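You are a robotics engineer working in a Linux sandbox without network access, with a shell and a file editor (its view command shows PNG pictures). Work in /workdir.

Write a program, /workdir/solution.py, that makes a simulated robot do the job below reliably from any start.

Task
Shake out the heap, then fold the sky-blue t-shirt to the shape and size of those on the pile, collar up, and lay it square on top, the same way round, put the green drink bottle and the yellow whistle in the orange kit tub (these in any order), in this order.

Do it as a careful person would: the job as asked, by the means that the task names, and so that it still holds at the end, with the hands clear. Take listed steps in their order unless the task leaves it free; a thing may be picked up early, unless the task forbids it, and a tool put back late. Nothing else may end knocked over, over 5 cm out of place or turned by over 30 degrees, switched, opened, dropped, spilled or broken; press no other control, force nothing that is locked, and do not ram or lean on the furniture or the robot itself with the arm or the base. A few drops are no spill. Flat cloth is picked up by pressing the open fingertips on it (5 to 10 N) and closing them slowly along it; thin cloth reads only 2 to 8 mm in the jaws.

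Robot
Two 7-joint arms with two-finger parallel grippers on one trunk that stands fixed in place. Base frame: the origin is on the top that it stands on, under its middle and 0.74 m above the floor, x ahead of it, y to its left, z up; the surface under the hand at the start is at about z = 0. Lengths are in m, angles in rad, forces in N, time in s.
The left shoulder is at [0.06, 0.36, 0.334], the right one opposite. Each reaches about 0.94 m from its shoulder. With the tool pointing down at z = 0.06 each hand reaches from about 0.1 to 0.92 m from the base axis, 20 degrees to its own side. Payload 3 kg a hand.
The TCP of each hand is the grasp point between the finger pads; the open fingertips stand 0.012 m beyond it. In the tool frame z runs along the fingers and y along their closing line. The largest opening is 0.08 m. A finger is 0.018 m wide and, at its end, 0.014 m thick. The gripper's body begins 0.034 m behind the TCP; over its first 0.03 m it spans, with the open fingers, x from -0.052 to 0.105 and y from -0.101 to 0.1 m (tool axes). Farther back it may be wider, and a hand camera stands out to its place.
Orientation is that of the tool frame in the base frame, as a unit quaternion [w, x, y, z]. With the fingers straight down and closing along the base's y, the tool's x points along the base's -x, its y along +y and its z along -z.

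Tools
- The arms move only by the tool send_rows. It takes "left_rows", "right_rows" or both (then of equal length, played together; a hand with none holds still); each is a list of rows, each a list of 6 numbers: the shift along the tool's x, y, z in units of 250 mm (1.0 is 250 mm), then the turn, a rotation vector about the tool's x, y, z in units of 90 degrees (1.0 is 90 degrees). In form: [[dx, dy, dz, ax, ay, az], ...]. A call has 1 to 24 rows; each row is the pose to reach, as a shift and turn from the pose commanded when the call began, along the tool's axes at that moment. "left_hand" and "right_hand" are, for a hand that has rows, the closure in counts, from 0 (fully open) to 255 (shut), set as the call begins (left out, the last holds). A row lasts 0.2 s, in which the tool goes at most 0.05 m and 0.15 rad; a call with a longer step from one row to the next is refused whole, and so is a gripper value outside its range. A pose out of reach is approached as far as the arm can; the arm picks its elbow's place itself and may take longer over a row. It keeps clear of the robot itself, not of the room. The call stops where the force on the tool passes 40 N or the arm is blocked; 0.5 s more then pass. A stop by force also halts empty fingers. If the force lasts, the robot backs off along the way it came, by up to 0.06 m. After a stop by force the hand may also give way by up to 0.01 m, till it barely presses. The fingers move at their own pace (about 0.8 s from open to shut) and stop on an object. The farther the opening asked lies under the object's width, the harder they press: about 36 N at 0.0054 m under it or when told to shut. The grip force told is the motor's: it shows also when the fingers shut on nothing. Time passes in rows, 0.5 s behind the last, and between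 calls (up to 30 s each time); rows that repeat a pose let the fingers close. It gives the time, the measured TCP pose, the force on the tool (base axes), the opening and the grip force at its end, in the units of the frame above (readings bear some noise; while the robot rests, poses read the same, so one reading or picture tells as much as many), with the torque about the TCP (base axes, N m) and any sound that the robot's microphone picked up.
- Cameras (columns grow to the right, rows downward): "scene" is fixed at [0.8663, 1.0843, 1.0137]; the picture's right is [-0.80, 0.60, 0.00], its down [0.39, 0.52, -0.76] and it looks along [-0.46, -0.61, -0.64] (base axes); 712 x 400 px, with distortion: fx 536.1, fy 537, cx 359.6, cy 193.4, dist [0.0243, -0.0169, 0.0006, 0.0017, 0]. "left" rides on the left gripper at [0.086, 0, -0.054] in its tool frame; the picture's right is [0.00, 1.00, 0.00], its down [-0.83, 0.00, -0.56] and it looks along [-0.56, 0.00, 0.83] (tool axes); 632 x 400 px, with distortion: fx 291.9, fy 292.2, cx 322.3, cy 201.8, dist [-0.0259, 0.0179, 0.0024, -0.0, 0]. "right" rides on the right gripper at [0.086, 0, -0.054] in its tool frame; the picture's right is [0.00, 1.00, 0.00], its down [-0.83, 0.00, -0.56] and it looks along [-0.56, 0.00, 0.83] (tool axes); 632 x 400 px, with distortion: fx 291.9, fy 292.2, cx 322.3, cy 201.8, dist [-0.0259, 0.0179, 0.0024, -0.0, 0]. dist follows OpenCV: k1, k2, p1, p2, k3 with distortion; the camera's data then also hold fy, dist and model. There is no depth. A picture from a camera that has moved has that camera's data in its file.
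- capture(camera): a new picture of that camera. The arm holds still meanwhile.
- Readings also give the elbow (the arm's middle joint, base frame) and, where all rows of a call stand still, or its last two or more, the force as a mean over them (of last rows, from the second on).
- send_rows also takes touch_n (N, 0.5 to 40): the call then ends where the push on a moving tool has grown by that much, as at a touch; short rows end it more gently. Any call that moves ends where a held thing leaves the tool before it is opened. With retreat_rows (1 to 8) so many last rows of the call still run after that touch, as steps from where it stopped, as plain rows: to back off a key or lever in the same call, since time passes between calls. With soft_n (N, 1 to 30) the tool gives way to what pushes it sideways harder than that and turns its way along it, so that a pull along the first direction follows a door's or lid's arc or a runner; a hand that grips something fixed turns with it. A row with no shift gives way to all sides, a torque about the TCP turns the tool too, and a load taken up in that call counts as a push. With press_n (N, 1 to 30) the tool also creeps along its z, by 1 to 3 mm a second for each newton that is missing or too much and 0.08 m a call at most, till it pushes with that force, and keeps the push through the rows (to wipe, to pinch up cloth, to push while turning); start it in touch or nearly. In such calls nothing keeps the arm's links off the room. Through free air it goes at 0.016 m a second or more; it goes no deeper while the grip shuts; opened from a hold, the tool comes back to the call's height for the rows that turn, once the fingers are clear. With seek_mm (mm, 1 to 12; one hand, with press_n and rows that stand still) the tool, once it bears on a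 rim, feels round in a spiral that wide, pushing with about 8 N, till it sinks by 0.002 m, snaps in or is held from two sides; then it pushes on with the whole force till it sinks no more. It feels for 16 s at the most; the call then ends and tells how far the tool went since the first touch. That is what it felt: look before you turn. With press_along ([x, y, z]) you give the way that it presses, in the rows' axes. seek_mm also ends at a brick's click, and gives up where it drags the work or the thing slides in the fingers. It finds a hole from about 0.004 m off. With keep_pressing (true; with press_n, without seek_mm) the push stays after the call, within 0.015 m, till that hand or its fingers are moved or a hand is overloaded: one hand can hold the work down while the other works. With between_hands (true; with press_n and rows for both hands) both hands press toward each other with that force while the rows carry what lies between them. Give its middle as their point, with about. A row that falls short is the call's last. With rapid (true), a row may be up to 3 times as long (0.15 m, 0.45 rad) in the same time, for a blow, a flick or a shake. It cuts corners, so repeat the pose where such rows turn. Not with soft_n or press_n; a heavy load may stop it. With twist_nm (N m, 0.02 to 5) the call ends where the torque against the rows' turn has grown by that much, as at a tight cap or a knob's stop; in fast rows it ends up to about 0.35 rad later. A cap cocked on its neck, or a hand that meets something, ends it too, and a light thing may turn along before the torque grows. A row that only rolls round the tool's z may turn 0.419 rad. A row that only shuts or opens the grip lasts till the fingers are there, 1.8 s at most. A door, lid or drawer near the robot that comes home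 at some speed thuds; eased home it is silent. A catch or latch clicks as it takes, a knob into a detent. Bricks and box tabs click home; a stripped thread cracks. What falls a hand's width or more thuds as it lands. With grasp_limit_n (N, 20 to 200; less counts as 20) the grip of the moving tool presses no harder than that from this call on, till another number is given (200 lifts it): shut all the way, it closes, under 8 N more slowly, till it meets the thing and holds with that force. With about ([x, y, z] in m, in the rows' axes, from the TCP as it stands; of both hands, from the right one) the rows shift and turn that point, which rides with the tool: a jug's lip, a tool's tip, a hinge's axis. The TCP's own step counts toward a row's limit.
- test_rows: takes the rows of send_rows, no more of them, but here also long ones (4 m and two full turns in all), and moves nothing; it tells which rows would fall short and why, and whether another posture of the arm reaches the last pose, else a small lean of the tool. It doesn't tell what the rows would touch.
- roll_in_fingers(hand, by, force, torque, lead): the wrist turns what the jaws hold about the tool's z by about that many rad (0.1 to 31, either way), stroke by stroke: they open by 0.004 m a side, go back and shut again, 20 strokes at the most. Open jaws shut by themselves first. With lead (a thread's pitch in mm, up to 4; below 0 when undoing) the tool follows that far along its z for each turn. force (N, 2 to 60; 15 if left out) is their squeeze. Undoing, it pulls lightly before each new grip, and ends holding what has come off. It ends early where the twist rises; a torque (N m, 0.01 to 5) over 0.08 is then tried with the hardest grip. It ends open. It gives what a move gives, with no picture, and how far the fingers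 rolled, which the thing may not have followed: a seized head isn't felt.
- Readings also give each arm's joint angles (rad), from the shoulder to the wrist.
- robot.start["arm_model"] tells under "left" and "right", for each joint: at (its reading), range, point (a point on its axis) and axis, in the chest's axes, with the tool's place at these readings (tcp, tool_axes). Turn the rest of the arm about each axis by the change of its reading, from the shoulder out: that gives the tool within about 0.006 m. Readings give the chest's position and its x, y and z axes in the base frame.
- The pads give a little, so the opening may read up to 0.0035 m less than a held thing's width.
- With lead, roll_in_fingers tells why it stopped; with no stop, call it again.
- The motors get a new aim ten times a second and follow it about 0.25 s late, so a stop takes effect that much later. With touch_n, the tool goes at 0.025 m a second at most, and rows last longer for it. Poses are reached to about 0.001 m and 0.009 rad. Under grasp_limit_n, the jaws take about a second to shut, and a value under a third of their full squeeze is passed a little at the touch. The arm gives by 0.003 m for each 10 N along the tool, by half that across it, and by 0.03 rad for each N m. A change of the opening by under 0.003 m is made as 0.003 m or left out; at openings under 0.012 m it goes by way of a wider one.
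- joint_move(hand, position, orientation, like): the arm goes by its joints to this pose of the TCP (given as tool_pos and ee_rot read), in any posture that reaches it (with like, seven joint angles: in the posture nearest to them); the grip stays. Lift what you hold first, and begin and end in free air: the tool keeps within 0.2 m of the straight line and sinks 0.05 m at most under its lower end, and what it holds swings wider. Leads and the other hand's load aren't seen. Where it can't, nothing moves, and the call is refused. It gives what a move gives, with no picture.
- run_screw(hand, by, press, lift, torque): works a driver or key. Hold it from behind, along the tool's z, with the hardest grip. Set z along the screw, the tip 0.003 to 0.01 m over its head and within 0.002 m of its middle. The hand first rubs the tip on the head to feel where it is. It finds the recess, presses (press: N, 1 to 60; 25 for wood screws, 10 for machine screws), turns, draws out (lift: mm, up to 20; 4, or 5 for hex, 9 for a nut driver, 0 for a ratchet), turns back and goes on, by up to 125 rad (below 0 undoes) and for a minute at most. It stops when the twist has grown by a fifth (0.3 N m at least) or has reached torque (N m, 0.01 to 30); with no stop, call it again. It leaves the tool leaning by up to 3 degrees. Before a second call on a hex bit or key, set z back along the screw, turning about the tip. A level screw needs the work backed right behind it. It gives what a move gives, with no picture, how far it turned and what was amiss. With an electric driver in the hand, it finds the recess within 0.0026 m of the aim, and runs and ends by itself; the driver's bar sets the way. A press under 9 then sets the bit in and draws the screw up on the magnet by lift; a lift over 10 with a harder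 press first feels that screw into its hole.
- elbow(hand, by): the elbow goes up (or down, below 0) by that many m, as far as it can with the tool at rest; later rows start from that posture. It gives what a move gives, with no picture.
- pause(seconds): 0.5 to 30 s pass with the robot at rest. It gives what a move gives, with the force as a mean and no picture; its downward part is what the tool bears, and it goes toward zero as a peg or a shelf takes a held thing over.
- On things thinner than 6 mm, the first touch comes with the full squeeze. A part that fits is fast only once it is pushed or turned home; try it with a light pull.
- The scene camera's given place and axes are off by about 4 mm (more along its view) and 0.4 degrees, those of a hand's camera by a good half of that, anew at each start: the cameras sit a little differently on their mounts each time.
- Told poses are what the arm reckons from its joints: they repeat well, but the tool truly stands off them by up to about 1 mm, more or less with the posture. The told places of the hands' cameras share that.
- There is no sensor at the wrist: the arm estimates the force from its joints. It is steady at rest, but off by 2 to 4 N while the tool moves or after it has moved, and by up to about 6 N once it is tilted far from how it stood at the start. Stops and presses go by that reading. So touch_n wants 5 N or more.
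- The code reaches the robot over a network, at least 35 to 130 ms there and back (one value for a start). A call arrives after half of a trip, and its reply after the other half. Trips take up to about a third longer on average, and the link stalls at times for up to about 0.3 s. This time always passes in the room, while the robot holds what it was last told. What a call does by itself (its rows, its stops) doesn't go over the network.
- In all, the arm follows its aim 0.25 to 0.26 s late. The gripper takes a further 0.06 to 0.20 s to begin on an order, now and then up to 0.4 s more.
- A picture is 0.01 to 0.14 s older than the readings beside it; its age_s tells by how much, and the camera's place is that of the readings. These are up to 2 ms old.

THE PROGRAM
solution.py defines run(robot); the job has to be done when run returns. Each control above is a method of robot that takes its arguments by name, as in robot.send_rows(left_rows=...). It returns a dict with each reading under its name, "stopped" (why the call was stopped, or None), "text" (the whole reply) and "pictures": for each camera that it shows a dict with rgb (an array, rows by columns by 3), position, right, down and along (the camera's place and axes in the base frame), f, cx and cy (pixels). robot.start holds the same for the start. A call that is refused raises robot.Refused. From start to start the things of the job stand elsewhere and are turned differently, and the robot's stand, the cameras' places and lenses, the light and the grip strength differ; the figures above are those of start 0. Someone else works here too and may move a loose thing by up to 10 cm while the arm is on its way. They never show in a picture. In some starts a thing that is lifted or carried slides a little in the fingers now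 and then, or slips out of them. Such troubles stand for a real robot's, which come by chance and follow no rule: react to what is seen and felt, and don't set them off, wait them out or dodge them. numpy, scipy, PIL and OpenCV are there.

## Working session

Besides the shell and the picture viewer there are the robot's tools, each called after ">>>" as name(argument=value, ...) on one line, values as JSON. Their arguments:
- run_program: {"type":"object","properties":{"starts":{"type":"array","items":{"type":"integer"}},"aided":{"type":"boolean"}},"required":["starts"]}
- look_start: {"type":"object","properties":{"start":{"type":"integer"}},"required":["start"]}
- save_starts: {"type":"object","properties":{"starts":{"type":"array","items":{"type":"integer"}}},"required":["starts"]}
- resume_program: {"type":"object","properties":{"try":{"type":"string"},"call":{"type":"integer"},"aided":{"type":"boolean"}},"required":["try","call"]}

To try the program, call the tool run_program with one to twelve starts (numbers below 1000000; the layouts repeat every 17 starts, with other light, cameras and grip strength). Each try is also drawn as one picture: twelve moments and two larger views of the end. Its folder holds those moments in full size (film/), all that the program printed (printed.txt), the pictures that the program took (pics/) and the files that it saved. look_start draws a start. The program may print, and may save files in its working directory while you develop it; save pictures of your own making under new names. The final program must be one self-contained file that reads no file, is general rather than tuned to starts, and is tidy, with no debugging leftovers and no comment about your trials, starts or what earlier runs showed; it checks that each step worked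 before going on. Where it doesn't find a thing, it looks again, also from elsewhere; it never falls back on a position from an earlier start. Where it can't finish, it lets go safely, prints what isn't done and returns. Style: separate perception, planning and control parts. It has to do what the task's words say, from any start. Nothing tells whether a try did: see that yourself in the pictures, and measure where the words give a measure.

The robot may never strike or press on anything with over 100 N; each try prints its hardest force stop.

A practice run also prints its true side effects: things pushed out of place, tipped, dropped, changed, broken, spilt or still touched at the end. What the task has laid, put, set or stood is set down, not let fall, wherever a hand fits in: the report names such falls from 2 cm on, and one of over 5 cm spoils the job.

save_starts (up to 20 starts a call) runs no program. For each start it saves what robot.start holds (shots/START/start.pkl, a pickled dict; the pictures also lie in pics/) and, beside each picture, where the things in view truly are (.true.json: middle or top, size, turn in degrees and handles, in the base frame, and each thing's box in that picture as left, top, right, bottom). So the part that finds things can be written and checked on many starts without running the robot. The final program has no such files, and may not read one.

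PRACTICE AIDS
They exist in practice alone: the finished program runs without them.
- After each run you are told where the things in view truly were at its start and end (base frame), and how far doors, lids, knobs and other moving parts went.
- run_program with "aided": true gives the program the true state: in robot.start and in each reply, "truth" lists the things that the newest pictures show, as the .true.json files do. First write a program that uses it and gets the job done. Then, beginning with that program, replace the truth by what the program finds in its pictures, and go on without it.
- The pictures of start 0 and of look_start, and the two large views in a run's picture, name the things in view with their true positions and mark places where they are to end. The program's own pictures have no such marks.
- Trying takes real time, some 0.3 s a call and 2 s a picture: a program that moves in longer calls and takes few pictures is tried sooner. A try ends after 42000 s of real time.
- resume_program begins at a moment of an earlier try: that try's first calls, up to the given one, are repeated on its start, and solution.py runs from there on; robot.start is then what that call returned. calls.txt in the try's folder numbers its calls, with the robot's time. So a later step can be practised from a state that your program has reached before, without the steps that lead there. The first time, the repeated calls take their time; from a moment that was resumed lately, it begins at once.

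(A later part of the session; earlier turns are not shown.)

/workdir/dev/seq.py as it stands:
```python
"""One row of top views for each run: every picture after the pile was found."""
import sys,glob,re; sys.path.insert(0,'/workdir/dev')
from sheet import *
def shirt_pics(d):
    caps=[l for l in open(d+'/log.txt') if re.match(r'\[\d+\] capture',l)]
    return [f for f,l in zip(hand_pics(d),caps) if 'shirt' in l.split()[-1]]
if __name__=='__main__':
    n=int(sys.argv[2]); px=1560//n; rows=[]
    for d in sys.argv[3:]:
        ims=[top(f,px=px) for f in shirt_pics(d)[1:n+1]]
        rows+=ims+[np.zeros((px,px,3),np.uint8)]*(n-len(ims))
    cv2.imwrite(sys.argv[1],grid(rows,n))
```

```bash
cd /workdir/dev; cat src/6_job.py
```

```text
# =============================================================================
# The job
# =============================================================================

Kit = namedtuple("Kit", "name materials least_area find widths opening")
BOTTLE = Kit("bottle", ("green", "white"), 2e-4, find_bottle, (0.03, 0.062), FULL_GAP)
WHISTLE = Kit("whistle", ("yellow",), 1.5e-4, find_whistle, (0.008, 0.052), 0.055)


class Eyes:
    """Looks for the things, from other places too if need be."""

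    ASIDE = ((0, 0), (-0.04, 0.05), (0.04, -0.05))

    def __init__(self, arms):
        self.arms, self.table = arms, None

    def survey(self, shift=(0, 0)):
        cameras = {"left": (0.33, 0.36, 0.62), "right": (0.33, -0.30, 0.62)}
        self.arms.travel({hand: eye_waypoint(hand, np.add(cameras[hand], at(shift, 0))) for hand in HANDS}, FULL_GAP)
        self.table = TableMap([self.arms.picture(hand) for hand in HANDS])

    def _search(self, name, material, least_area, inspect, near=None):
        """Find a thing on the map, then inspect it from close by."""
        for attempt, shift in enumerate(self.ASIDE * 2):
            if attempt:
                self.survey(shift)
            spot = self.table.spot(material, least_area) if near is None or attempt else near
            found = None if spot is None else inspect(spot + shift)
            if found is not None:
                return found
        raise Trouble(f"the {name} cannot be found")

    def pile(self):
        return self._search("pile", "white", 0.008, lambda spot: find_pile(self.arms.look(spot, 0.45), spot))

    def tub(self):
        return self._search("tub", "orange", 0.004, lambda spot: find_tub(self.arms.look(spot, 0.45), spot))

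    def item(self, kit, near=None):
        return self._search(kit.name, kit.materials[0], kit.least_area,
                            lambda spot: kit.find(self.arms.look(spot, 0.42), spot), near)

    def shirt(self, near=None, height=0.66, z=0.003):
        def inspect(spot):
            shirt = find_shirt(self.arms.look(spot, height), spot, z)
            if shirt is not None and not shirt.whole:
                shirt = find_shirt(self.arms.look(shirt.centre, height + 0.06), shirt.centre, z)
            return shirt if shirt is not None and shirt.whole else None

        return self._search("shirt", "shirt", 0.008, inspect, near)


class ShirtWork:
    """Shakes out, folds and stacks the shirt."""

    def __init__(self, arms, eyes, pile):
        self.arms, self.eyes, self.pile = arms, eyes, pile
        self.table = eyes.table
        self.shakes = 0

    def do(self):
        for _ in range(3):
            try:
                return self.stack(self.fold(*self.spread()))
            except Spoilt as spoilt:
                print("Spreading the shirt out again:", spoilt)
                self.eyes.survey()
        raise Trouble("the shirt does not come out neatly")

    # --- Spreading ---

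    def spread(self):
        """Get the shirt to lie flat, back up, where it can be folded."""
        near = None
        for _ in range(10):
            shirt = self.eyes.shirt(near, 0.66 if self.shakes else 0.45)
            corners, near = find_hem(shirt) if self.shakes else None, None
            if corners is not None:
                front_up = shows_print(shirt, hem_frame(corners))
                frame = None if front_up else fit_flat_shirt(shirt, hem_frame(corners))
                if frame is not None and Sites(self.table, frame.angle, frame.origin[None]).folding()[0] > -0.03:
                    return frame, shirt
                near = self._lay_by_hem(corners, front_up)
            if near is None:
                near = self._shake_out(shirt)
        raise Trouble("the shirt does not come to lie flat")

    def _shake_out(self, shirt):
        """Shake the shirt out by two of its corners; returns where it then lies."""
        pairs = [farthest_corners(shirt)]
        for corners in neighbouring_corners(shirt) * (self.shakes % 2) + pairs:
            tips = [corner + 0.03 * inward for corner, inward in corners]
            grips, margin = plan_pair_grips(self.table, dict(zip(share(*tips)[0], tips)), (0, 0.5, -0.5, 1, -1))
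            if margin > 0:
                break
        else:
            return self._drag(corners)
        site = plan_first_site(self.table)
        stages = plan_lay(grips, site, (min(norm(tips[0] - tips[1]), 0.4), WIDEST_SPAN), 0.28, 1, SLEEVE_HANG)
        if not self._pinch_both(stages[0], HEAP_GAP):
            return shirt.centre
        self._hang_and_lay(*stages[1:])
        self.arms.let_go(HANDS)
        self.shakes += 1
        return site.world([0, 0.16])

    def _drag(self, corners):
        hand, way = plan_heap_drag(self.table, corners)
        held = self.arms.pinch({hand: way[0]}, HEAP_GAP) and self.arms.move({hand: way[1:]})
        self.arms.let_go([hand])
        return way[-4 if held else 0][:2]

    def _lay_by_hem(self, corners, front_up):
        """Lay the shirt back up by its hem; returns where it then lies, or None if out of reach."""
        hem = hem_frame(corners)
        points = {side: corner + pinch_depth() * hem.along - side * CORNER_INSET * hem.across
                  for side, corner in zip((-1, 1), corners)}
        left = left_side(hem)
        grips, margin = plan_pair_grips(self.table, {"left": points[left], "right": points[-left]})
        if margin < -0.02:
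            return None
        site = plan_folding_site(self.table, -left if front_up else left)
        apart = max(norm(points[1] - points[-1]), 2 * (HEM_HALF - CORNER_INSET) - 0.012)
        stages = plan_lay(grips, site, (apart, apart), pinch_depth(), -1, HEM_HANG)
        if not self._pinch_both(stages[0], PINCH_GAP, dict.fromkeys(HANDS, hem.along)):
            return hem.world([0, 0.2])
        self._hang_and_lay(*stages[1:])
        self.arms.comb_off(HANDS, -site.along)
        return site.world([0, 0.2])

    def _pinch_both(self, ways, gap, inward=None, layers=1):
        """Both hands take cloth where their ways begin, or neither does."""
        if self.arms.pinch({hand: way[0] for hand, way in ways.items()}, gap, inward, layers):
            return True
        self.arms.let_go(HANDS)
        return False

    def _hang_and_lay(self, lift, stretch, lay):
        """Lift the held shirt, draw it taut, shake it and lay it; what has slipped is trailed down too."""
        arms = self.arms
        lifted = arms.move(lift, FAST) and arms.holds(HANDS)
        if lifted and norm(stretch["left"][0] - lift["left"][-1]) > 0.005:
            arms.move(stretch, 0.025, touch_n=6)
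            lay = narrowed(lay, norm(arms.place["left"][:2] - arms.place["right"][:2]) - 0.018)
        else:
            lay = narrowed(lay, norm(lift["left"][-1][:2] - lift["right"][-1][:2]))
        if not (lifted and arms.move(lay, [FAST] * 5 + [LAY_SPEED, STEADY])):
            if not arms.move({hand: way[-2:] for hand, way in lay.items()}):
                arms.set_down(HANDS)

    # --- Folding ---

    def fold(self, frame, shirt):
        """Fold both sides in and the collar end over the hem; returns the folded shirt's box."""
        width, length = self.pile.size
        for side in (1, -1):
            crease = width / 2 - SIDE_BEND
            edges = side_points(shirt, frame, side)
            self._turn_over(plan_side_fold(self.table, frame, side, edges, crease), -side * frame.across)
            shirt = self.eyes.shirt(frame.world([0, 0.2]), z=0.005)
            frame = fit_folded_side(shirt, frame, side * (crease + 0.002))
            if frame is None or np.percentile(side * frame.local(shirt.points)[:, 0], 99.8) > crease + 0.025:
                raise Spoilt("a side is not folded in")
        strip = bounding_box(shirt, frame.angle)
        edges = [edge_point(shirt, strip.frame, 1, 1, side * max(strip.size[0] / 2 - 0.017, 0.076)) for side in (-1, 1)]
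        crease = strip.size[1] / 2 - length + CROSS_BEND
        self._turn_over(plan_cross_fold(strip.frame, edges, crease), -strip.frame.along, 2)
        shirt = self.eyes.shirt(strip.frame.world([0, crease - length / 2]), 0.42, 0.008)
        package = bounding_box(shirt, strip.frame.angle)
        if np.abs(package.size - self.pile.size).max() > SIZE_TOLERANCE:
            raise Spoilt("the folded shirt is not of the pile's size")
        return package

    def _turn_over(self, ways, direction, layers=1):
        if not any(self._pinch_both(ways, PINCH_GAP, dict.fromkeys(ways, direction), layers) for _ in range(2)):
            raise Spoilt("an edge does not come into the fingers")
        if not self.arms.move({hand: way[1:] for hand, way in ways.items()}, FOLD_SPEED):
            self.arms.set_down(ways)
            raise Spoilt("an edge has slipped out of the fingers")
        self.arms.comb_off(ways, direction)

    # --- Stacking ---

    def stack(self, package):
        """Hang the folded shirt by its fold, trail it down on the pile, and square it up there."""
        pile = self.pile.frame
        self._carry(package, 0.0, pile)
        for _ in range(NUDGES + 1):
            package = self._on_pile()
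            corners = rectangle(package.size[0] / 2, -package.size[1] / 2, package.size[1] / 2)
            if np.abs(pile.world(corners) - package.frame.world(corners)).max() < 0.01 or _ == NUDGES:
                return package
            self._nudge(package)

    def _on_pile(self):
        return bounding_box(self.eyes.shirt(self.pile.frame.origin, 0.45, PILE_TOP + 0.005), self.pile.frame.angle)

    def _carry(self, package, support, goal):
        hand, way = plan_carry(self.table, package, support, goal)
        if (self.arms.pinch({hand: way[0]}, CARRY_GAP, {hand: -package.frame.along}, 3, support)
                and self.arms.move({hand: way[1:]}, [0.15, STEADY, STEADY, 0.15, CARRY_SPEED, 0.08]) and CARRY_COMB):
            return self.arms.comb_off([hand], goal.along, CARRY_COMB)
        self.arms.set_down([hand])

    def _nudge(self, package):
        """Pull the shirt on the pile by the edge that has the farthest to go outward."""
        half, pile = package.size / 2, self.pile.frame
        choices = []
        for normal in np.array([[0, 1], [1, 0], [-1, 0], [0, -1]]):
            for place in (-1, 0, 1):
                lever = normal * (half - pinch_depth(CARRY_GAP)) + place * normal[::-1] * (half - 0.03)
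                outward = package.frame.world(normal) - package.frame.origin
                step = pile.world(lever) - package.frame.world(lever)
                choices.append((step @ outward + 0.003 * (place == 0) - 0.004 * (normal[1] < 0), lever, normal, outward))
        _, lever, normal, outward = max(choices, key=lambda choice: choice[0])
        hand = choose_hand(pile.world(lever))
        track = np.linspace(package.frame.world(lever), pile.world(lever), 3)
        angles = package.frame.angle + np.linspace(0, wrap(pile.angle - package.frame.angle), 3)
        heights = PILE_TOP + np.array([TIP, 0.028, 0.024])
        self._pull(hand, plan_pull(self.table, hand, package, lever, normal, track, angles, heights),
                   -outward, outward, PILE_TOP)

    def _pull(self, hand, way, inward, onward, support):
        if self.arms.pinch({hand: way[0]}, CARRY_GAP, {hand: inward}, 3, support):
            if self.arms.move({hand: way[1:]}, CARRY_SPEED):
                return self.arms.comb_off([hand], onward, 0.02)
        self.arms.let_go([hand])


class KitWork:
    """Clears the bottle out of the way, and packs the tub."""

    def __init__(self, arms, eyes):
        self.arms, self.eyes = arms, eyes

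    def park_bottle(self):
        """Set the bottle aside, so that neither the hands nor the shirt can knock it over."""
        table = self.eyes.table
        spots = [(table.spot(material, area), distance) for material, area, distance in
                 (("orange", 0.004, 0.16), ("yellow", 1.5e-4, 0.18), ("white", 0.008, 0.4), ("shirt", 0.008, 0.4))]
        keep_off = [(spot, distance) for spot, distance in spots if spot is not None]
        for _ in range(4):
            bottle = self.eyes.item(BOTTLE)
            place = plan_parking(table, bottle.frame.origin, keep_off[0][0], keep_off)
            if norm(bottle.frame.origin - place) < 0.05:
                return self.eyes.survey()
            done = self._transfer(BOTTLE, bottle, any_way_round(place), 0.0)
            self.eyes.survey()
            if done:
                return
        raise Trouble("the bottle cannot be moved out of the way")

    def pack(self):
        self.eyes.survey()
        self._put_in_tub(BOTTLE, self._put_in_tub(WHISTLE, None))

    def _put_in_tub(self, kit, whistle):
        near = None
        for _ in range(5):
            item, tub = self.eyes.item(kit, near), self.eyes.tub()
            if np.all(np.abs(tub.local(item.frame.origin)) < np.array(TUB_SIZE[::-1]) / 2 - 0.005):
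                return item
            done = self._transfer(kit, item, tub_places(tub, item, whistle), TUB_FLOOR)
            if done is None:
                self._transfer(kit, item, any_way_round(self.eyes.table.middle), 0.0)
            near = tub.origin if done else None
            if near is None:
                self.eyes.survey()
        raise Trouble(f"the {kit.name} does not get into the tub")

    def _transfer(self, kit, item, places, floor):
        """Take a thing to one of the places. True if it was held all the way, None if no hand can do it."""
        arms = self.arms
        transfer = self._feasible(plan_transfers(self.eyes.table, item, places))
        if transfer is None:
            return None
        hand, (grasp, release) = transfer
        arms.travel({hand: grasp + [0, 0, 0.09, 0, 0]}, kit.opening)
        if not shows_at(arms.picture(hand), grasp[:2], item.z, kit.materials):
            return False
        arms.move({hand: [grasp + [0, 0, 0.035, 0, 0]]})
        if arms.feel_down(hand, *((item.z,) if kit is BOTTLE else (TIP - 0.002, 0.012))):
            arms.move({hand: [arms.shifted(hand, rise=0.003)]})
        arms.squeeze([hand], 0.0)
        width, grasp = arms.gap(hand), arms.place[hand]
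        release[2] = floor + grasp[2]
        placed = self._holds(hand, kit) and self._carry(hand, release)
        if not placed and self._holds(hand, kit):
            self._carry(hand, grasp)
        arms.squeeze([hand], width + 0.009 if self._holds(hand, kit) else kit.opening, rows=4)
        arms.move({hand: [arms.shifted(hand, rise=0.07)]})
        return placed

    def _holds(self, hand, kit):
        return kit.widths[0] < self.arms.gap(hand) < kit.widths[1]

    def _carry(self, hand, goal):
        """Carry the held thing just over the tub's rim, and feel its way down. True if it got there."""
        arms = self.arms
        over = goal + [0, 0, TUB_RIM, 0, 0]
        if not arms.move({hand: arms.route(hand, over, over[2] + 0.012)}):
            return False
        arms.feel_down(hand, goal[2] - 0.018)
        return arms.place[hand][2] < goal[2] + 0.024 and arms.gap(hand) > 0.005

    def _feasible(self, transfers):
        """The first of the transfers that the robot says it can make, trying the best few of each hand."""
        self.arms.travel({})
        tried = dict.fromkeys(HANDS, 0)
        up = [0, 0, 0.09, 0, 0]
        for hand, way in transfers:
            tried[hand] += 1
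            if tried[hand] <= 8 and self.arms.can_follow(hand, [way[0] + up, way[0], way[0] + up, way[1] + up, way[1]]):
                return hand, way
        return None


def run(robot):
    arms = Arms(robot)
    eyes = Eyes(arms)
    kit = KitWork(arms, eyes)
    left_to_do = ["the shirt is not folded on the pile", "the bottle and the whistle are not both in the tub"]
    try:
        eyes.survey()
        kit.park_bottle()
        ShirtWork(arms, eyes, eyes.pile()).do()
        left_to_do.pop(0)
        kit.pack()
        left_to_do.pop(0)
    except (Trouble, robot.Refused) as trouble:
        print(f"Not done, since {trouble}: " + "; ".join(left_to_do))
        arms.set_down(HANDS)
    arms.travel({}, FULL_GAP, insist=False)
```

```bash
cd /workdir/dev; cat src/1_perception.py src/2_map.py src/3_kit.py
```

```text
# =============================================================================
# Perception
# =============================================================================

# Where the open fingers show in a hand camera (normalised image coordinates, right half).
FINGER_IN_VIEW = np.array([[0.31, 0.19], [0.66, 0.19], [1.2, 0.70], [1.2, 0.9], [0.45, 0.9], [0.31, 0.58]])

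# Materials by log(R/G) and log(B/G), both relative to the table's colour.
MATERIALS = {
    "table": lambda r, b: (np.abs(r) < 0.09) & (np.abs(b) < 0.13) & (r + 0.6 * b < 0.095),
    "white": lambda r, b: (r + 0.6 * b > 0.11) & (r > 0) & (r < 0.2) & (b > 0.03) & (b < 0.32),
    "shirt": lambda r, b: (b - r > 0.36) & (r < -0.1) & (b > 0.1),
    "wood": lambda r, b: (r > 0.1) & (r < 0.47) & (b < 0.05) & (b > -0.45),
    "orange": lambda r, b: (r > 0.47) & (b < -0.22),
    "yellow": lambda r, b: (r > 0.02) & (r < 0.40) & (b < -0.52),
    "green": lambda r, b: (r < -0.3) & (b < -0.25),
}


class View:
    """A picture of a hand camera, with the camera's model and its colour cast taken out."""

    def __init__(self, picture, cast=None):
        self.origin = np.array(picture["position"], float)
        u, _, vt = np.linalg.svd(np.array([picture[k] for k in ("right", "down", "along")], float))
        self.axes = u @ vt
        self.focal = np.array([picture["f"], picture.get("fy", picture["f"])])
        self.centre = np.array([picture["cx"], picture["cy"]])
        self.distortion = np.array(picture.get("dist", [0] * 5), float)
        self.rgb = cv2.GaussianBlur(np.asarray(picture["rgb"], np.float32), (0, 0), 0.8)
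        clear = np.ones(self.rgb.shape[:2], np.uint8)
        for side in (-1, 1):
            cv2.fillPoly(clear, [np.int32(FINGER_IN_VIEW * [side, 1] * self.focal + self.centre)], 0)
        self.clear = clear
        self.cast = self._table_colour() if cast is None else cast

    def _table_colour(self):
        """The commonest colour of the surface in front of the robot, as log(R/G) and log(B/G)."""
        top = TopView(self, (0.40, self.origin[1] / 2), (0.24, 0.32), 0.0, 0.006, cast=np.zeros(2))
        colours = np.column_stack([top.red[top.seen], top.blue[top.seen]])
        cast = np.median(colours, axis=0)
        for radius in (0.2, 0.08):
            cast = np.median(colours[np.linalg.norm(colours - cast, axis=1) < radius], axis=0)
        return cast

    def project(self, points):
        """Pixels of points; those behind the camera fall far outside the picture."""
        local = (np.asarray(points, float) - self.origin) @ self.axes.T
        x, y = (local[..., k] / np.maximum(local[..., 2], 1e-3) for k in (0, 1))
        k1, k2, p1, p2, k3 = self.distortion
        r2 = np.minimum(x * x + y * y, 2.5)
        gain = 1 + r2 * (k1 + r2 * (k2 + r2 * k3))
        bent = np.stack([x * gain + 2 * p1 * x * y + p2 * (r2 + 2 * x * x),
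                         y * gain + p1 * (r2 + 2 * y * y) + 2 * p2 * x * y], -1)
        return np.where(local[..., 2:] > 0.01, bent * self.focal + self.centre, -1e4)

    def top(self, centre, half, z=0.0, cell=0.0015):
        return TopView(self, centre, (half, half), z, cell, self.cast)


class TopView:
    """A picture laid onto the level plane at height z; rows run along x, columns along y."""

    def __init__(self, view, centre, half, z, cell, cast):
        self.cell, self.z = cell, z
        self.corner = np.asarray(centre, float)[:2] - half
        shape = np.round(2 * np.asarray(half) / cell).astype(int)
        self.xy = self.corner + cell * np.moveaxis(np.indices(shape), 0, -1)
        pixels = view.project(np.dstack([self.xy, np.full(shape, z)])).astype(np.float32)
        self.seen = cv2.remap(view.clear, pixels, None, cv2.INTER_NEAREST) > 0
        level = np.log(cv2.remap(view.rgb, pixels, None, cv2.INTER_LINEAR, borderMode=cv2.BORDER_REPLICATE) + 6)
        self.light = level[..., 1]
        self.red = level[..., 0] - self.light - cast[0]
        self.blue = level[..., 2] - self.light - cast[1]

    def mask(self, material):
        return MATERIALS[material](self.red, self.blue) & self.seen

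    def blob(self, mask, least_area, bridge=0.0, smooth=0.003):
        """The mask's chief patch near the middle, with its holes filled; None if it is too small."""
        mask = mask.astype(np.uint8)
        for operation, size in ((cv2.MORPH_OPEN, smooth), (cv2.MORPH_CLOSE, bridge)):
            width = 2 * int(size / self.cell / 2) + 1
            mask = cv2.morphologyEx(mask, operation, cv2.getStructuringElement(cv2.MORPH_ELLIPSE, (width, width)))
        labels, count = ndimage.label(mask)
        if count == 0:
            return None
        weight = 1 / (1 + (np.linalg.norm(self.xy - self.xy.mean((0, 1)), axis=-1) / 0.1) ** 4)
        patch = ndimage.binary_fill_holes(labels == 1 + np.argmax(np.bincount(labels.ravel(), weight.ravel())[1:]))
        return Blob(self, patch) if patch.sum() * self.cell ** 2 >= least_area else None


class Blob:
    """A patch of a top view, with its outline running counter-clockwise."""

    SPACING = 0.002

    def __init__(self, top, patch):
        self.top, self.patch = top, patch
        self.points = top.xy[patch]
        self.area = len(self.points) * top.cell ** 2
        self.centre = self.points.mean(0)
        contours, _ = cv2.findContours(patch.astype(np.uint8), cv2.RETR_EXTERNAL, cv2.CHAIN_APPROX_NONE)
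        edge = top.corner + top.cell * max(contours, key=len)[:, 0, ::-1].astype(float)
        if cv2.contourArea(np.float32(edge), oriented=True) < 0:
            edge = edge[::-1]
        self.outline = along_polygon(ndimage.gaussian_filter1d(edge, 1.0, axis=0, mode="wrap"), self.SPACING)
        self.whole = not (patch & ~ndimage.binary_erosion(top.seen, iterations=2)).any()

    def covers(self, points):
        cells = np.round((np.atleast_2d(points) - self.top.corner) / self.top.cell).astype(int)
        inside = ((cells >= 0) & (cells < self.patch.shape)).all(1)
        return inside & self.patch[tuple(np.where(inside[:, None], cells, 0).T)]

    def extreme(self, direction, near, radius):
        """The outline's outermost point in a direction, among those near a place."""
        distance = np.linalg.norm(self.outline - near, axis=1)
        close = self.outline[distance <= max(radius, distance.min())]
        return close[np.argmax(close @ direction)]

    def corners(self, arm=0.02, least_turn=0.6):
        """Convex corners of the outline: (index, turn, inward direction)."""
        n = int(arm / self.SPACING)
        back, ahead = (np.roll(self.outline, k, 0) - self.outline for k in (n, -n))
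        turn = wrap(np.arctan2(ahead[:, 1], ahead[:, 0]) - np.arctan2(-back[:, 1], -back[:, 0]))
        peaks = (turn > least_turn) & (turn == ndimage.maximum_filter1d(turn, 2 * n + 1, mode="wrap"))
        return [(i, turn[i], unit(unit(back[i]) + unit(ahead[i]))) for i in np.flatnonzero(peaks)]


Box = namedtuple("Box", "frame size")       # of a folded shirt: `along` points from the collar to the fold


def fit_outline(blob, polygon, guesses):
    """The frame that lays a polygon best onto a blob's outline, and the mean misfit."""
    model = along_polygon(polygon, 0.006)
    tree = cKDTree(blob.outline)

    def misfit(q):
        return tree.query(Frame(q[:2], q[2]).world(model))[0]

    fits = [least_squares(misfit, np.r_[g.origin, g.angle], loss="soft_l1", f_scale=0.004,
                          x_scale=[1, 1, 5], diff_step=1e-3, max_nfev=25) for g in guesses]
    best = min(fits, key=lambda f: f.cost)
    return Frame(best.x[:2], wrap(best.x[2])), float(np.mean(misfit(best.x)))


def fit_box(blob, angle):
    """The rectangle whose sides follow a blob's edges: its frame (at the middle) and its size."""
    for band in (0.03, 0.012, 0.008):
        local = Frame(blob.centre, angle).local(blob.outline)
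        low, high = np.percentile(local, [12, 88], axis=0)
        slopes, weights, edges = [], [], np.array([low, high])
        for k in (0, 1):
            inner = np.abs(local[:, 1 - k] - (low + high)[1 - k] / 2) < 0.42 * (high - low)[1 - k]
            for end in (0, 1):
                side = local[inner & (np.abs(local[:, k] - edges[end, k]) < band)]
                if len(side) > 10:
                    edges[end, k] = np.median(side[:, k])
                    slopes.append(np.polyfit(side[:, 1 - k], side[:, k], 1)[0] * (2 * k - 1))
                    weights.append(len(side) ** 2)
        middle = Frame(blob.centre, angle).world(edges.mean(0))
        angle += np.average(slopes, weights=weights) if slopes else 0.0
    return Frame(middle, wrap(angle)), edges[1] - edges[0]


def bounding_box(blob, angle):
    """Like `fit_box`, but round the blob's outermost points."""
    frame, _ = fit_box(blob, angle)
    low, high = np.percentile(frame.local(blob.outline), [1.5, 98.5], axis=0)
    return Box(frame.shifted(*(low + high) / 2), high - low)


def edge_point(blob, frame, axis, sign, level):
    """The outermost point of a blob along a frame's axis, where the other coordinate is `level`."""
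    local = frame.local(blob.points)
    off = np.abs(local[:, 1 - axis] - level)
    row = local[off < off.min() + 0.004]
    point = row.mean(0)
    point[axis] = sign * np.max(sign * row[:, axis])
    return frame.world(point)


def long_axis(blob):
    (_, _), (w, h), degrees = cv2.minAreaRect(np.float32(blob.outline))
    return np.radians(degrees) + (0 if w > h else np.pi / 2)


# --- The shirt ---

def find_shirt(view, near, z=0.003):
    top = view.top(near, 0.42, z)
    return top.blob(top.mask("shirt"), 0.008, bridge=0.006)


def shows_print(shirt, hem):
    """Whether the foot of the white number, which is on the front, shows at its place above the hem."""
    top = shirt.top
    across, along = np.moveaxis(hem.local(top.xy), -1, 0)
    zone = (np.abs(across) < 0.05) & (along > 0.16) & (along < 0.243)
    pale = zone & ~top.mask("shirt") & ~top.mask("table") & (top.light > np.median(top.light[shirt.patch]) + 0.1)
    return ndimage.binary_opening(pale, iterations=2).sum() * top.cell ** 2 > 1.5e-4


def farthest_corners(shirt):
    """The two sharp corners that lie farthest apart, each as (point, inward direction)."""
    corners = shirt.corners(0.014, 0.3)

    def merit(pair):
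        (i, turn_i, _), (j, turn_j, _) = pair
        return norm(shirt.outline[i] - shirt.outline[j]) + 0.025 * (min(turn_i, 1.3) + min(turn_j, 1.3))

    pair = max(((a, b) for k, a in enumerate(corners) for b in corners[:k]), key=merit)
    return [(shirt.outline[i], inward) for i, _, inward in pair]


def neighbouring_corners(shirt):
    """Two pairs of corners: each of the farthest two, with the corner that stands out most beside them."""
    ends = farthest_corners(shirt)
    line = Frame(ends[0][0], bearing(ends[1][0] - ends[0][0]))
    i, _, inward = max(shirt.corners(0.014, 0.3), key=lambda corner: abs(line.local(shirt.outline[corner[0]])[0]))
    ends.sort(key=lambda end: -norm(end[0] - shirt.outline[i]))
    return [[end, (shirt.outline[i], inward)] for end in ends]


def find_hem(shirt):
    """A straight edge as long as the hem with cloth behind it: its two corners, or None."""
    outline, count = shirt.outline, len(shirt.outline)
    corners = {i for arm in (0.03, 0.05) for i, _, _ in shirt.corners(arm, 0.65)}
    best, best_merit = None, 0.0
    for i in corners:
        for j in corners:
            length = norm(outline[j] - outline[i])
            if not 0.27 < length < 0.36:
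                continue
            edge = Frame((outline[i] + outline[j]) / 2, bearing(outline[j] - outline[i]) + np.pi / 2)
            bulge = np.abs(edge.local(outline[np.arange(i, i + (j - i) % count) % count])[:, 1]).max()
            if bulge > 0.035:
                continue
            across, along = np.meshgrid(np.linspace(-0.13, 0.13, 9), np.linspace(0.04, 0.2, 7))
            filled = shirt.covers(edge.world(np.column_stack([across.ravel(), along.ravel()]))).mean()
            beside = shirt.covers(edge.world([[s * 0.2, v] for s in (-1, 1) for v in (0.03, 0.07, 0.11, 0.15)]))
            merit = 2 * filled - 0.6 * beside.mean() - 4 * bulge - 4 * abs(length - 2 * HEM_HALF) - 1.45
            if merit > best_merit:
                best, best_merit = (edge, outline[i], outline[j]), merit
    if best is None:
        return None
    edge = best[0]
    return [shirt.extreme(sign * edge.across - edge.along, corner, 0.03) for sign, corner in zip((-1, 1), best[1:])]


def hem_frame(corners):
    return Frame((corners[0] + corners[1]) / 2, bearing(corners[1] - corners[0]) + np.pi / 2)


def fit_flat_shirt(shirt, hem):
    """The frame of a shirt that lies flat, with its origin on the hem; None if it is not flat."""
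    frame, misfit = fit_outline(shirt, SHIRT_OUTLINE, [hem])
    body = along_polygon(np.vstack([SHIRT_BODY, SHIRT_BODY[::-1] * [-1, 1]]), 0.01)
    collar_out = frame.local(shirt.outline)[:, 1].max() - frame.local(hem.origin)[1] > SHIRT_LENGTH - 0.017
    return frame if misfit < 0.012 and collar_out and shirt.covers(frame.world(body)).mean() > 0.95 else None


def fit_folded_side(shirt, frame, across):
    """The frame, shifted and turned so that the edge of the side folded in runs at `across`."""
    local = frame.local(shirt.outline)
    edge = local[(np.abs(local[:, 0] - across) < 0.045) & (local[:, 1] > 0.05) & (local[:, 1] < 0.36)]
    if len(edge) < 100:
        return None
    slope, offset = np.polyfit(edge[:, 1], edge[:, 0], 1)
    return Frame(frame.world([offset - across, 0]), frame.angle - slope)


def side_points(shirt, frame, side):
    """Where to take one side of the shirt: at its hem corner and at the tip of its sleeve."""
    corner = frame.local(shirt.extreme(side * frame.across - frame.along, frame.world([side * HEM_HALF, 0]), 0.06))
    tip = frame.local(shirt.extreme(side * frame.across + 0.2 * frame.along, frame.world([side * 0.2, 0.33]), 0.1))
    return [edge_point(shirt, frame, 0, side, along) for along in (corner[1] + CORNER_INSET, tip[1] - CORNER_INSET)]


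# --- The pile ---

PILE_SHADE = np.array([0.006, 0.008])       # the rounded, shaded rim that does not show as white

def white_patch(top):
    """White cloth that lies on a wooden board."""
    bases = np.min([np.linalg.norm(top.xy - s, axis=-1) for s in SHOULDER.values()], axis=0) < 0.1
    pale = top.mask("white") & ~bases & (top.light > np.median(top.light[top.mask("table")]) - 0.1)
    return top.blob(pale, 0.012, bridge=0.008, smooth=0.009)


def find_pile(view, near):
    """The top shirt of the pile, if it is wholly in view."""
    blob = white_patch(view.top(near, 0.24, PILE_TOP - 0.012))
    if blob is None or not blob.whole:
        return None
    frame, size = bounding_box(blob, long_axis(blob))
    if not (0.15 < size[0] < 0.24 and 0.18 < size[1] < 0.29):
        return None
    # The neckline shows as a dark seam near one end.
    light = blob.top.light
    seams = np.maximum(cv2.GaussianBlur(light, (0, 0), 7) - cv2.GaussianBlur(light, (0, 0), 1.5), 0)
    across, along = np.moveaxis(frame.local(blob.top.xy), -1, 0)
    middle = (np.abs(across) < 0.05) & ndimage.binary_erosion(blob.patch, iterations=4)
    darkness = [np.mean(seams[middle & (np.abs(along - end * (size[1] / 2 - 0.045)) < 0.035)] ** 2) for end in (-1, 1)]
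    return Box(Frame(frame.origin, wrap(frame.angle + np.pi * (darkness[1] > darkness[0]))), size + PILE_SHADE)


# --- The table and what stands on it ---

class TableMap:
    """What covers each cell of the table, and how far each cell is from obstacles."""

    CELL = 0.005
    MIDDLE, HALF = np.array([0.35, 0.0]), np.array([0.6, 1.0])
    KINDS = ("unseen", "other", "table", "shirt", "wood", "white", "orange", "yellow", "green")

    def __init__(self, views):
        tops = [TopView(v, self.MIDDLE, self.HALF, 0.0, self.CELL, v.cast) for v in views]
        self.xy = tops[0].xy
        self.kind = np.zeros(self.xy.shape[:2], int)
        nearest = np.full(self.kind.shape, np.inf)
        for view, top in zip(views, tops):
            slant = np.where(top.seen, np.linalg.norm(self.xy - view.origin[:2], axis=-1), np.inf)
            kind = np.ones_like(self.kind)
            for number, name in enumerate(self.KINDS[2:], 2):
                kind[top.mask(name)] = number
            self.kind = np.where(slant < nearest, kind, self.kind)
            nearest = np.minimum(nearest, slant)

        surface = self.patch(self.of("table"), 0.1)
        if surface is None:
            raise Trouble("the table top is not in view")
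        self.low, self.high = self.xy[surface].min(0), self.xy[surface].max(0)
        self.low[0] = min(self.low[0], 0.0)
        self.middle = np.array([0.43, np.clip((self.low[1] + self.high[1]) / 2, -0.06, 0.06)])
        self.on_table = ((self.xy >= self.low) & (self.xy <= self.high)).all(-1)
        self.robot = np.min([np.linalg.norm(self.xy - s, axis=-1) - 0.1 for s in SHOULDER.values()]
                            + [np.linalg.norm(self.xy, axis=-1) - 0.06], axis=0) < 0

        # Whatever stands beside the table may be tall.
        beside = (self.xy[..., 1] < self.low[1] - 0.05) | (self.xy[..., 1] > self.high[1] + 0.05)
        things = self.on_table & ndimage.binary_opening(~self.of("unseen", "table", "shirt"), iterations=2)
        # The hand's body just clears the pile's rounded edge.
        raised = self.on_table & (ndimage.binary_dilation(ndimage.binary_opening(self.of("orange", "green")))
                                  | ndimage.binary_erosion(self.of("white"), iterations=3))
        self.cloth_room = self._distance(things | self.robot | ~self.on_table)
        self.finger_room = self._distance(things | self.robot | beside)
        self.hand_room = self._distance(raised | self.robot | beside)

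    def _distance(self, blocked):
        return (ndimage.distance_transform_edt(~blocked) - ndimage.distance_transform_edt(blocked)) * self.CELL

    def of(self, *names):
        return np.isin(self.kind, [self.KINDS.index(name) for name in names])

    def patch(self, mask, least_area):
        labels, count = ndimage.label(ndimage.binary_opening(mask))
        sizes = np.bincount(labels.ravel())[1:] * self.CELL ** 2
        return labels == 1 + np.argmax(sizes) if count and sizes.max() >= least_area else None

    def spot(self, material, least_area):
        """Roughly where a thing of that material is, or None."""
        patch = self.patch(self.of(material) & self.on_table & ~self.robot, least_area)
        return None if patch is None else self.xy[patch].mean(0)

    def room(self, field, points):
        cells = np.round((np.asarray(points)[..., :2] - self.xy[0, 0]) / self.CELL).astype(int)
        return field[np.clip(cells[..., 0], 0, field.shape[0] - 1), np.clip(cells[..., 1], 0, field.shape[1] - 1)]

    def hand_clearance(self, points, yaw):
        """How far the body of a hand at table level stays from all that stands higher than it."""
        heading, closing = toward(yaw), toward(yaw + np.pi / 2)
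        return np.min([self.room(self.hand_room, points + a * heading + b * closing) - radius
                       for a, b, radius in HAND_BODY], axis=0)


# --- The kit ---

# `frame` has its origin where the thing is grasped, at height z, and `along` toward cap or mouthpiece.
Item = namedtuple("Item", "frame z standing")
RING = toward(np.linspace(0, 2 * np.pi, 24, endpoint=False)).T


def fit_solid(view, blob, solid, guesses):
    """The frame in which a solid (points: across, along, z) shows the blob's hull, and the misfit."""
    seen = (blob.outline @ RING.T).max(0)
    scale = ((view.origin[2] - blob.top.z) / (view.origin[2] - solid[:, 2]))[:, None]

    def misfit(q):
        shown = view.origin[:2] + scale * (Frame(q[:2], q[2]).world(solid[:, :2]) - view.origin[:2])
        return (shown @ RING.T).max(0) - seen

    best = min((least_squares(misfit, np.r_[blob.centre, angle], loss="soft_l1", f_scale=0.002, x_scale=[1, 1, 10])
                for angle in guesses), key=lambda fit: fit.cost)
    return Frame(best.x[:2], wrap(best.x[2])), float(np.mean(np.abs(best.fun)))


def find_tub(view, near):
    """The tub's frame; `along` runs its long way."""
    top = view.top(near, 0.24, TUB_RIM)
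    blob = top.blob(top.mask("orange"), 0.008, bridge=0.012, smooth=0.004)
    if blob is None or not blob.whole:
        return None
    corners = rectangle(TUB_SIZE[1] / 2 - 0.012, 0.012 - TUB_SIZE[0] / 2, TUB_SIZE[0] / 2 - 0.012)
    rim = (corners[:, None] + 0.012 * RING).reshape(-1, 2)
    solid = np.array([at(p, z) for p in rim for z in (TUB_FLOOR, TUB_RIM)])
    frame, misfit = fit_solid(view, blob, solid, [long_axis(blob)])
    return frame if misfit < 0.005 else None


def support_under(view, point):
    """The height of what a standing thing stands on: the table or a board."""
    top = view.top(point, 0.045, BOARD_TOP)
    return BOARD_TOP if top.mask("wood").sum() > 0.35 * top.mask("table").sum() else 0.0


def find_bottle(view, near):
    top = view.top(near, 0.24, 0.05)
    green = top.mask("green")
    close = ndimage.distance_transform_edt(~ndimage.binary_opening(green)) * top.cell < 0.06
    blob = top.blob(green | (top.mask("white") & close), 0.002, bridge=0.008, smooth=0.005)
    if blob is None or not blob.whole or (green & blob.patch).sum() * top.cell ** 2 < 1e-4:
        return None
    rings = np.array([[*(radius * spoke), height] for height, radius in BOTTLE_PROFILE for spoke in RING])
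    upright, upright_misfit = fit_solid(view, blob, rings + [0, 0, BOARD_TOP / 2], [0.0])
    lying, lying_misfit = fit_solid(view, blob, rings[:, [0, 2, 1]] + [0, -BOTTLE_MIDDLE, BOTTLE_RADIUS],
                                    long_axis(blob) + np.array([0, np.pi]))
    if min(upright_misfit, lying_misfit) > 0.008:
        return None
    if upright_misfit < lying_misfit:
        return Item(Frame(upright.origin, 0.0), support_under(view, upright.origin) + BOTTLE_CAP, True)
    return Item(lying, BOTTLE_RADIUS, False)


def find_whistle(view, near):
    top = view.top(near, 0.22, 0.016, 0.001)
    blob = top.blob(top.mask("yellow"), 2.5e-4, bridge=0.004, smooth=0.004)
    if blob is None or not blob.whole:
        return None
    depth = ndimage.distance_transform_edt(blob.patch)
    chamber = top.xy[depth > 0.85 * depth.max()].mean(0)
    axis = np.linalg.eigh(np.cov(blob.points.T))[1][:, 1]
    return Item(Frame(chamber, bearing(axis * np.sign(axis @ (blob.centre - chamber) + 1e-9))), 0.016, False)


def shows_at(view, point, z, materials):
    """Whether a picture shows one of the materials at a place."""
    top = view.top(point, 0.006, z, 0.001)
    return np.any([top.mask(material) for material in materials], axis=0).mean() > 0.5
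```

```bash
cd /workdir/dev; ls; cat spy.py; cat ../runs/013_start1/solution.py; cat piles.py; python3 piles.py; nproc
```

```text
__pycache__
build.sh
chroma.py
close.py
colstat.py
crop.py
ed.py
firsts.py
heaps.py
heapview.py
kin.py
lib.py
main.py
main_013.py
mock.py
mock_a.py
piles.py
seq.py
sheet.py
spy.py
src
src_010
src_013
stub.py
survey_sheet.py
t_hem.py
t_job.py
t_kit.py
t_outline.py
t_perc.py
t_pile.py
t_plan.py
t_plan2.py
tables.py
"""Practice harness: logs every call, with the true state when there is one."""
import sys,time,os,re,traceback,inspect,pickle
import numpy as np
np.set_printoptions(precision=3,suppress=True,linewidth=200)
def start_no(): return int(re.search(r'start(\d+)',os.getcwd()).group(1))
LIMIT=[None]
class Spy:
    def __init__(s,robot,limit=None):
        s.r=robot; s.start=robot.start; s.Refused=robot.Refused; s.n=0; s.t0=time.time(); s.truth={}; s.shown=None; s.limit=limit; s.hist=[]; s.calls=[('start',{},{k:v for k,v in robot.start.items() if k not in ('pictures','truth')})]
        s.see(robot.start)
    def see(s,r):
        for t in r.get('truth') or []: s.truth[t['name']]=t
    def __getattr__(s,name):
        f=getattr(s.r,name)
        def call(**kw):
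            who='/'.join(fr.function for fr in inspect.stack(0)[1:6][::-1] if fr.function not in ('move','go','<lambda>','<listcomp>','inspect','_search','run','_over'))
            if LIMIT[0] and time.time()-s.t0>LIMIT[0]: raise TimeoutError('practice time limit')
            r=f(**kw); s.n+=1; s.see(r); s.calls.append((name,kw,{k:v for k,v in r.items() if k not in ('pictures','truth')})); pickle.dump(s.calls,open('calls.pkl','wb'))
            if name=='capture': print(f'[{s.n}] capture {kw["camera"]} {who}')
            elif 'left_tool_pos' in r:
                hs=[h for h in ('left','right') if h+'_rows' in kw or kw.get('hand')==h]
                print(f"[{s.n}] {who} t={r['t']} real={time.time()-s.t0:.0f} "+' '.join(f"{h[0].upper()}={np.array(r[h+'_tool_pos'])} F={np.round(r[h+'_force']).astype(int)} g={r[h+'_finger_gap']} q={' '.join('%.1f'%v for v in r[h+'_joint angles'][:3])}" for h in hs)+(f" STOP={r['stopped']}" if r['stopped'] else '')+(' '+name if name!='send_rows' else ''))
                extra=[x for x in r['text'].split('\n') if x and not x.startswith(('left_','right_','chest','t:','left joints','right joints','taken'))]
                if extra and not r['stopped']: print('     ',[e[:200] for e in extra])
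            else: print(f'[{s.n}] {name}',r['text'][:200])
            sh=s.truth.get('sky-blue t-shirt')
            if sh:
                line='h0 %s h1 %s s2 %s s3 %s n %s open %s top %s'%(*sh['own_corners'],sh.get('neck'),sh['lies_open'],sh['top_z'])
                if line!=s.shown and name!='capture': print('        ',line); s.shown=line
            if name=='capture': s.hist.append((s.n,dict(s.truth))); pickle.dump(s.hist,open('truth.pkl','wb'))
            return r
        return call
def logged(f):
    def run(robot):
        out=sys.stdout; sys.stdout=open('log.txt','w',buffering=1)
        try: f(Spy(robot)); msg='ok'
        except Exception: traceback.print_exc(file=sys.stdout); msg=traceback.format_exc()[-200:]
        sys.stdout=out; print(msg)
    return run
def tell(obj,name,fmt=lambda r:r):
    f=getattr(obj,name)
    def g(*a,**k):
        r=f(*a,**k); print('  >>',name,None if r is None else fmt(r)); return r
    setattr(obj,name,g)
import sys; sys.path.insert(0,'/workdir/dev')
from spy import *
import main as M
V={0:{},15:dict(CARRY_COMB=0),4:dict(CARRY_ACROSS=1.0),9:dict(CARRY_COMB=0,CARRY_END_Z=.035),10:dict(CARRY_LEAD=.05),11:dict(CARRY_ACROSS=1.0,CARRY_COMB=0),
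   1:{},2:dict(CARRY_COMB=0),3:dict(CARRY_ACROSS=1.0),5:dict(CARRY_GAP=.055,COMB_LENGTH=.025),6:dict(CARRY_SPEED=.22,LAY_LEAD=.06),7:dict(CARRY_GAP=.03,CARRY_COMB=.02,LAY_LEAD=.0)}
@logged
def run(robot):
    LIMIT[0]=5400
    for k,v in V[start_no()].items(): setattr(M,k,v)
    M.SIZE_TOLERANCE=0.07; M.NUDGES=0
    arms=M.Arms(robot); eyes=M.Eyes(arms); kit=M.KitWork(arms,eyes)
    for n in ('item','pile'): tell(eyes,n)
    for n in ('plan_folding_site','plan_first_site','find_hem','fit_flat_shirt','fit_folded_side','shows_print','side_points','bounding_box','farthest_corners'): tell(M,n)
    tell(arms,'pinch')
    eyes.survey(); kit.park_bottle()
    W=M.ShirtWork(arms,eyes,eyes.pile())
    try:
        p=W.stack(W.fold(*W.spread()))
        print('CARRIED',W.pile.frame.local(p.frame.origin),np.degrees(M.wrap(p.frame.angle-W.pile.frame.angle)),p.size)
    except (M.Trouble,M.Spoilt) as e: print('TROUBLE',e); arms.set_down(M.HANDS)
    kit.pack()
    arms.travel({}, 0.08)
import json,glob,re,numpy as np
def piles():
    out={}
    for k in range(17):
        T={}
        for f in glob.glob(f'/workdir/shots/{k}/**/*.true.json',recursive=True):
            d=json.load(open(f)); d=d if isinstance(d,list) else d.get('things',d)
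            for t in d: T[t['name']]=t
        w=T.get('folded white t-shirt')
        if w is None:
            import pickle
            for f in glob.glob(f'/workdir/runs/*_start{k}/truth.pkl'):
                for n,t in pickle.load(open(f,'rb')):
                    if w is None: w=t.get('folded white t-shirt')
        if w: out[k]=(np.array(w['centre'][:2]),np.radians(w['yaw'])-np.pi/2)
    return out
if __name__=='__main__':
  for k,(c,a) in piles().items():
    al=np.array([np.cos(a),np.sin(a)]); ac=np.array([al[1],-al[0]])
    S=np.array([.06,.36 if c[1]<0 else -.36]); s=np.sign(ac@(S-c))
    d=lambda u,v:np.linalg.norm(c+s*u*ac+v*al-S)
    print(k,c,round(np.degrees(a)),'near-collar %.3f near-fold %.3f far-collar %.3f'%(d(.08,-.1),d(.08,.105),d(-.08,-.1)))
0 [0.106 0.566] -179 near-collar 0.860 near-fold 0.846 far-collar 1.018
1 [ 0.568 -0.31 ] 12 near-collar 0.728 near-fold 0.823 far-collar 0.880
2 [ 0.463 -0.477] 6 near-collar 0.823 near-fold 0.898 far-collar 0.978
3 [ 0.548 -0.375] 19 near-collar 0.783 near-fold 0.840 far-collar 0.942
4 [ 0.588 -0.439] 6 near-collar 0.842 near-fold 0.944 far-collar 0.991
5 [ 0.549 -0.357] -6 near-collar 0.743 near-fold 0.885 far-collar 0.874
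6 [ 0.546 -0.46 ] 8 near-collar 0.843 near-fold 0.929 far-collar 0.996
7 [ 0.485 -0.327] 3 near-collar 0.691 near-fold 0.799 far-collar 0.839
8 [ 0.446 -0.434] -1 near-collar 0.768 near-fold 0.869 far-collar 0.918
9 [ 0.593 -0.33 ] 4 near-collar 0.751 near-fold 0.874 far-collar 0.892
10 [ 0.54  -0.451] 3 near-collar 0.827 near-fold 0.929 far-collar 0.975
11 [ 0.55  -0.374] 4 near-collar 0.765 near-fold 0.875 far-collar 0.911
12 [ 0.559 -0.484] 26 near-collar 0.898 near-fold 0.916 far-collar 1.058
13 [ 0.566 -0.378] 14 near-collar 0.788 near-fold 0.866 far-collar 0.943
14 [ 0.579 -0.347] 14 near-collar 0.768 near-fold 0.852 far-collar 0.921
15 [0.056 0.576] -178 near-collar 0.865 near-fold 0.859 far-collar 1.024
16 [ 0.504 -0.392] -12 near-collar 0.747 near-fold 0.895 far-collar 0.874
2
```

```bash
cd /workdir; cat dev/close.py | head -40; python3 dev/close.py viz/a.png 4 0.36 300 013_start2:-9,-8,-7,-6 013_start7:-9,-8,-7,-6; grep -n "capture" runs/013_start2/log.txt | tail -14
```

```text
"""Close top views: python3 close.py out cols size px run:idx,idx ..."""
import sys; sys.path.insert(0,'/workdir/dev')
from seq import *
out,cols,size,px=sys.argv[1],int(sys.argv[2]),float(sys.argv[3]),int(sys.argv[4]); ims=[]
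for a in sys.argv[5:]:
    d,idx=a.split(':'); fs=shirt_pics('/workdir/runs/'+d)
    for i in idx.split(','):
        try: ims.append(top(fs[int(i)],size,px))
        except IndexError: ims.append(np.zeros((px,px,3),np.uint8))
cv2.imwrite(out,grid(ims,cols))
130:[75] capture right shirt/look/picture
148:[84] capture right shirt/look/picture
152:[86] capture left pack/survey/picture
153:[87] capture right pack/survey/picture
155:[89] capture left item/look/picture
158:[91] capture left tub/look/picture
162:[95] capture left pack/_put_in_tub/_transfer/picture
172:[105] capture left item/look/picture
175:[107] capture left tub/look/picture
177:[109] capture left item/look/picture
180:[111] capture left tub/look/picture
184:[115] capture left pack/_put_in_tub/_transfer/picture
193:[124] capture left item/look/picture
196:[126] capture left tub/look/picture
```

```bash
cd /workdir; python3 dev/close.py viz/a.png 4 0.36 300 013_start2:-2,-1 013_start7:-2,-1 013_start3:-2,-1 013_start9:-2,-1
```

```text
(no output)
```

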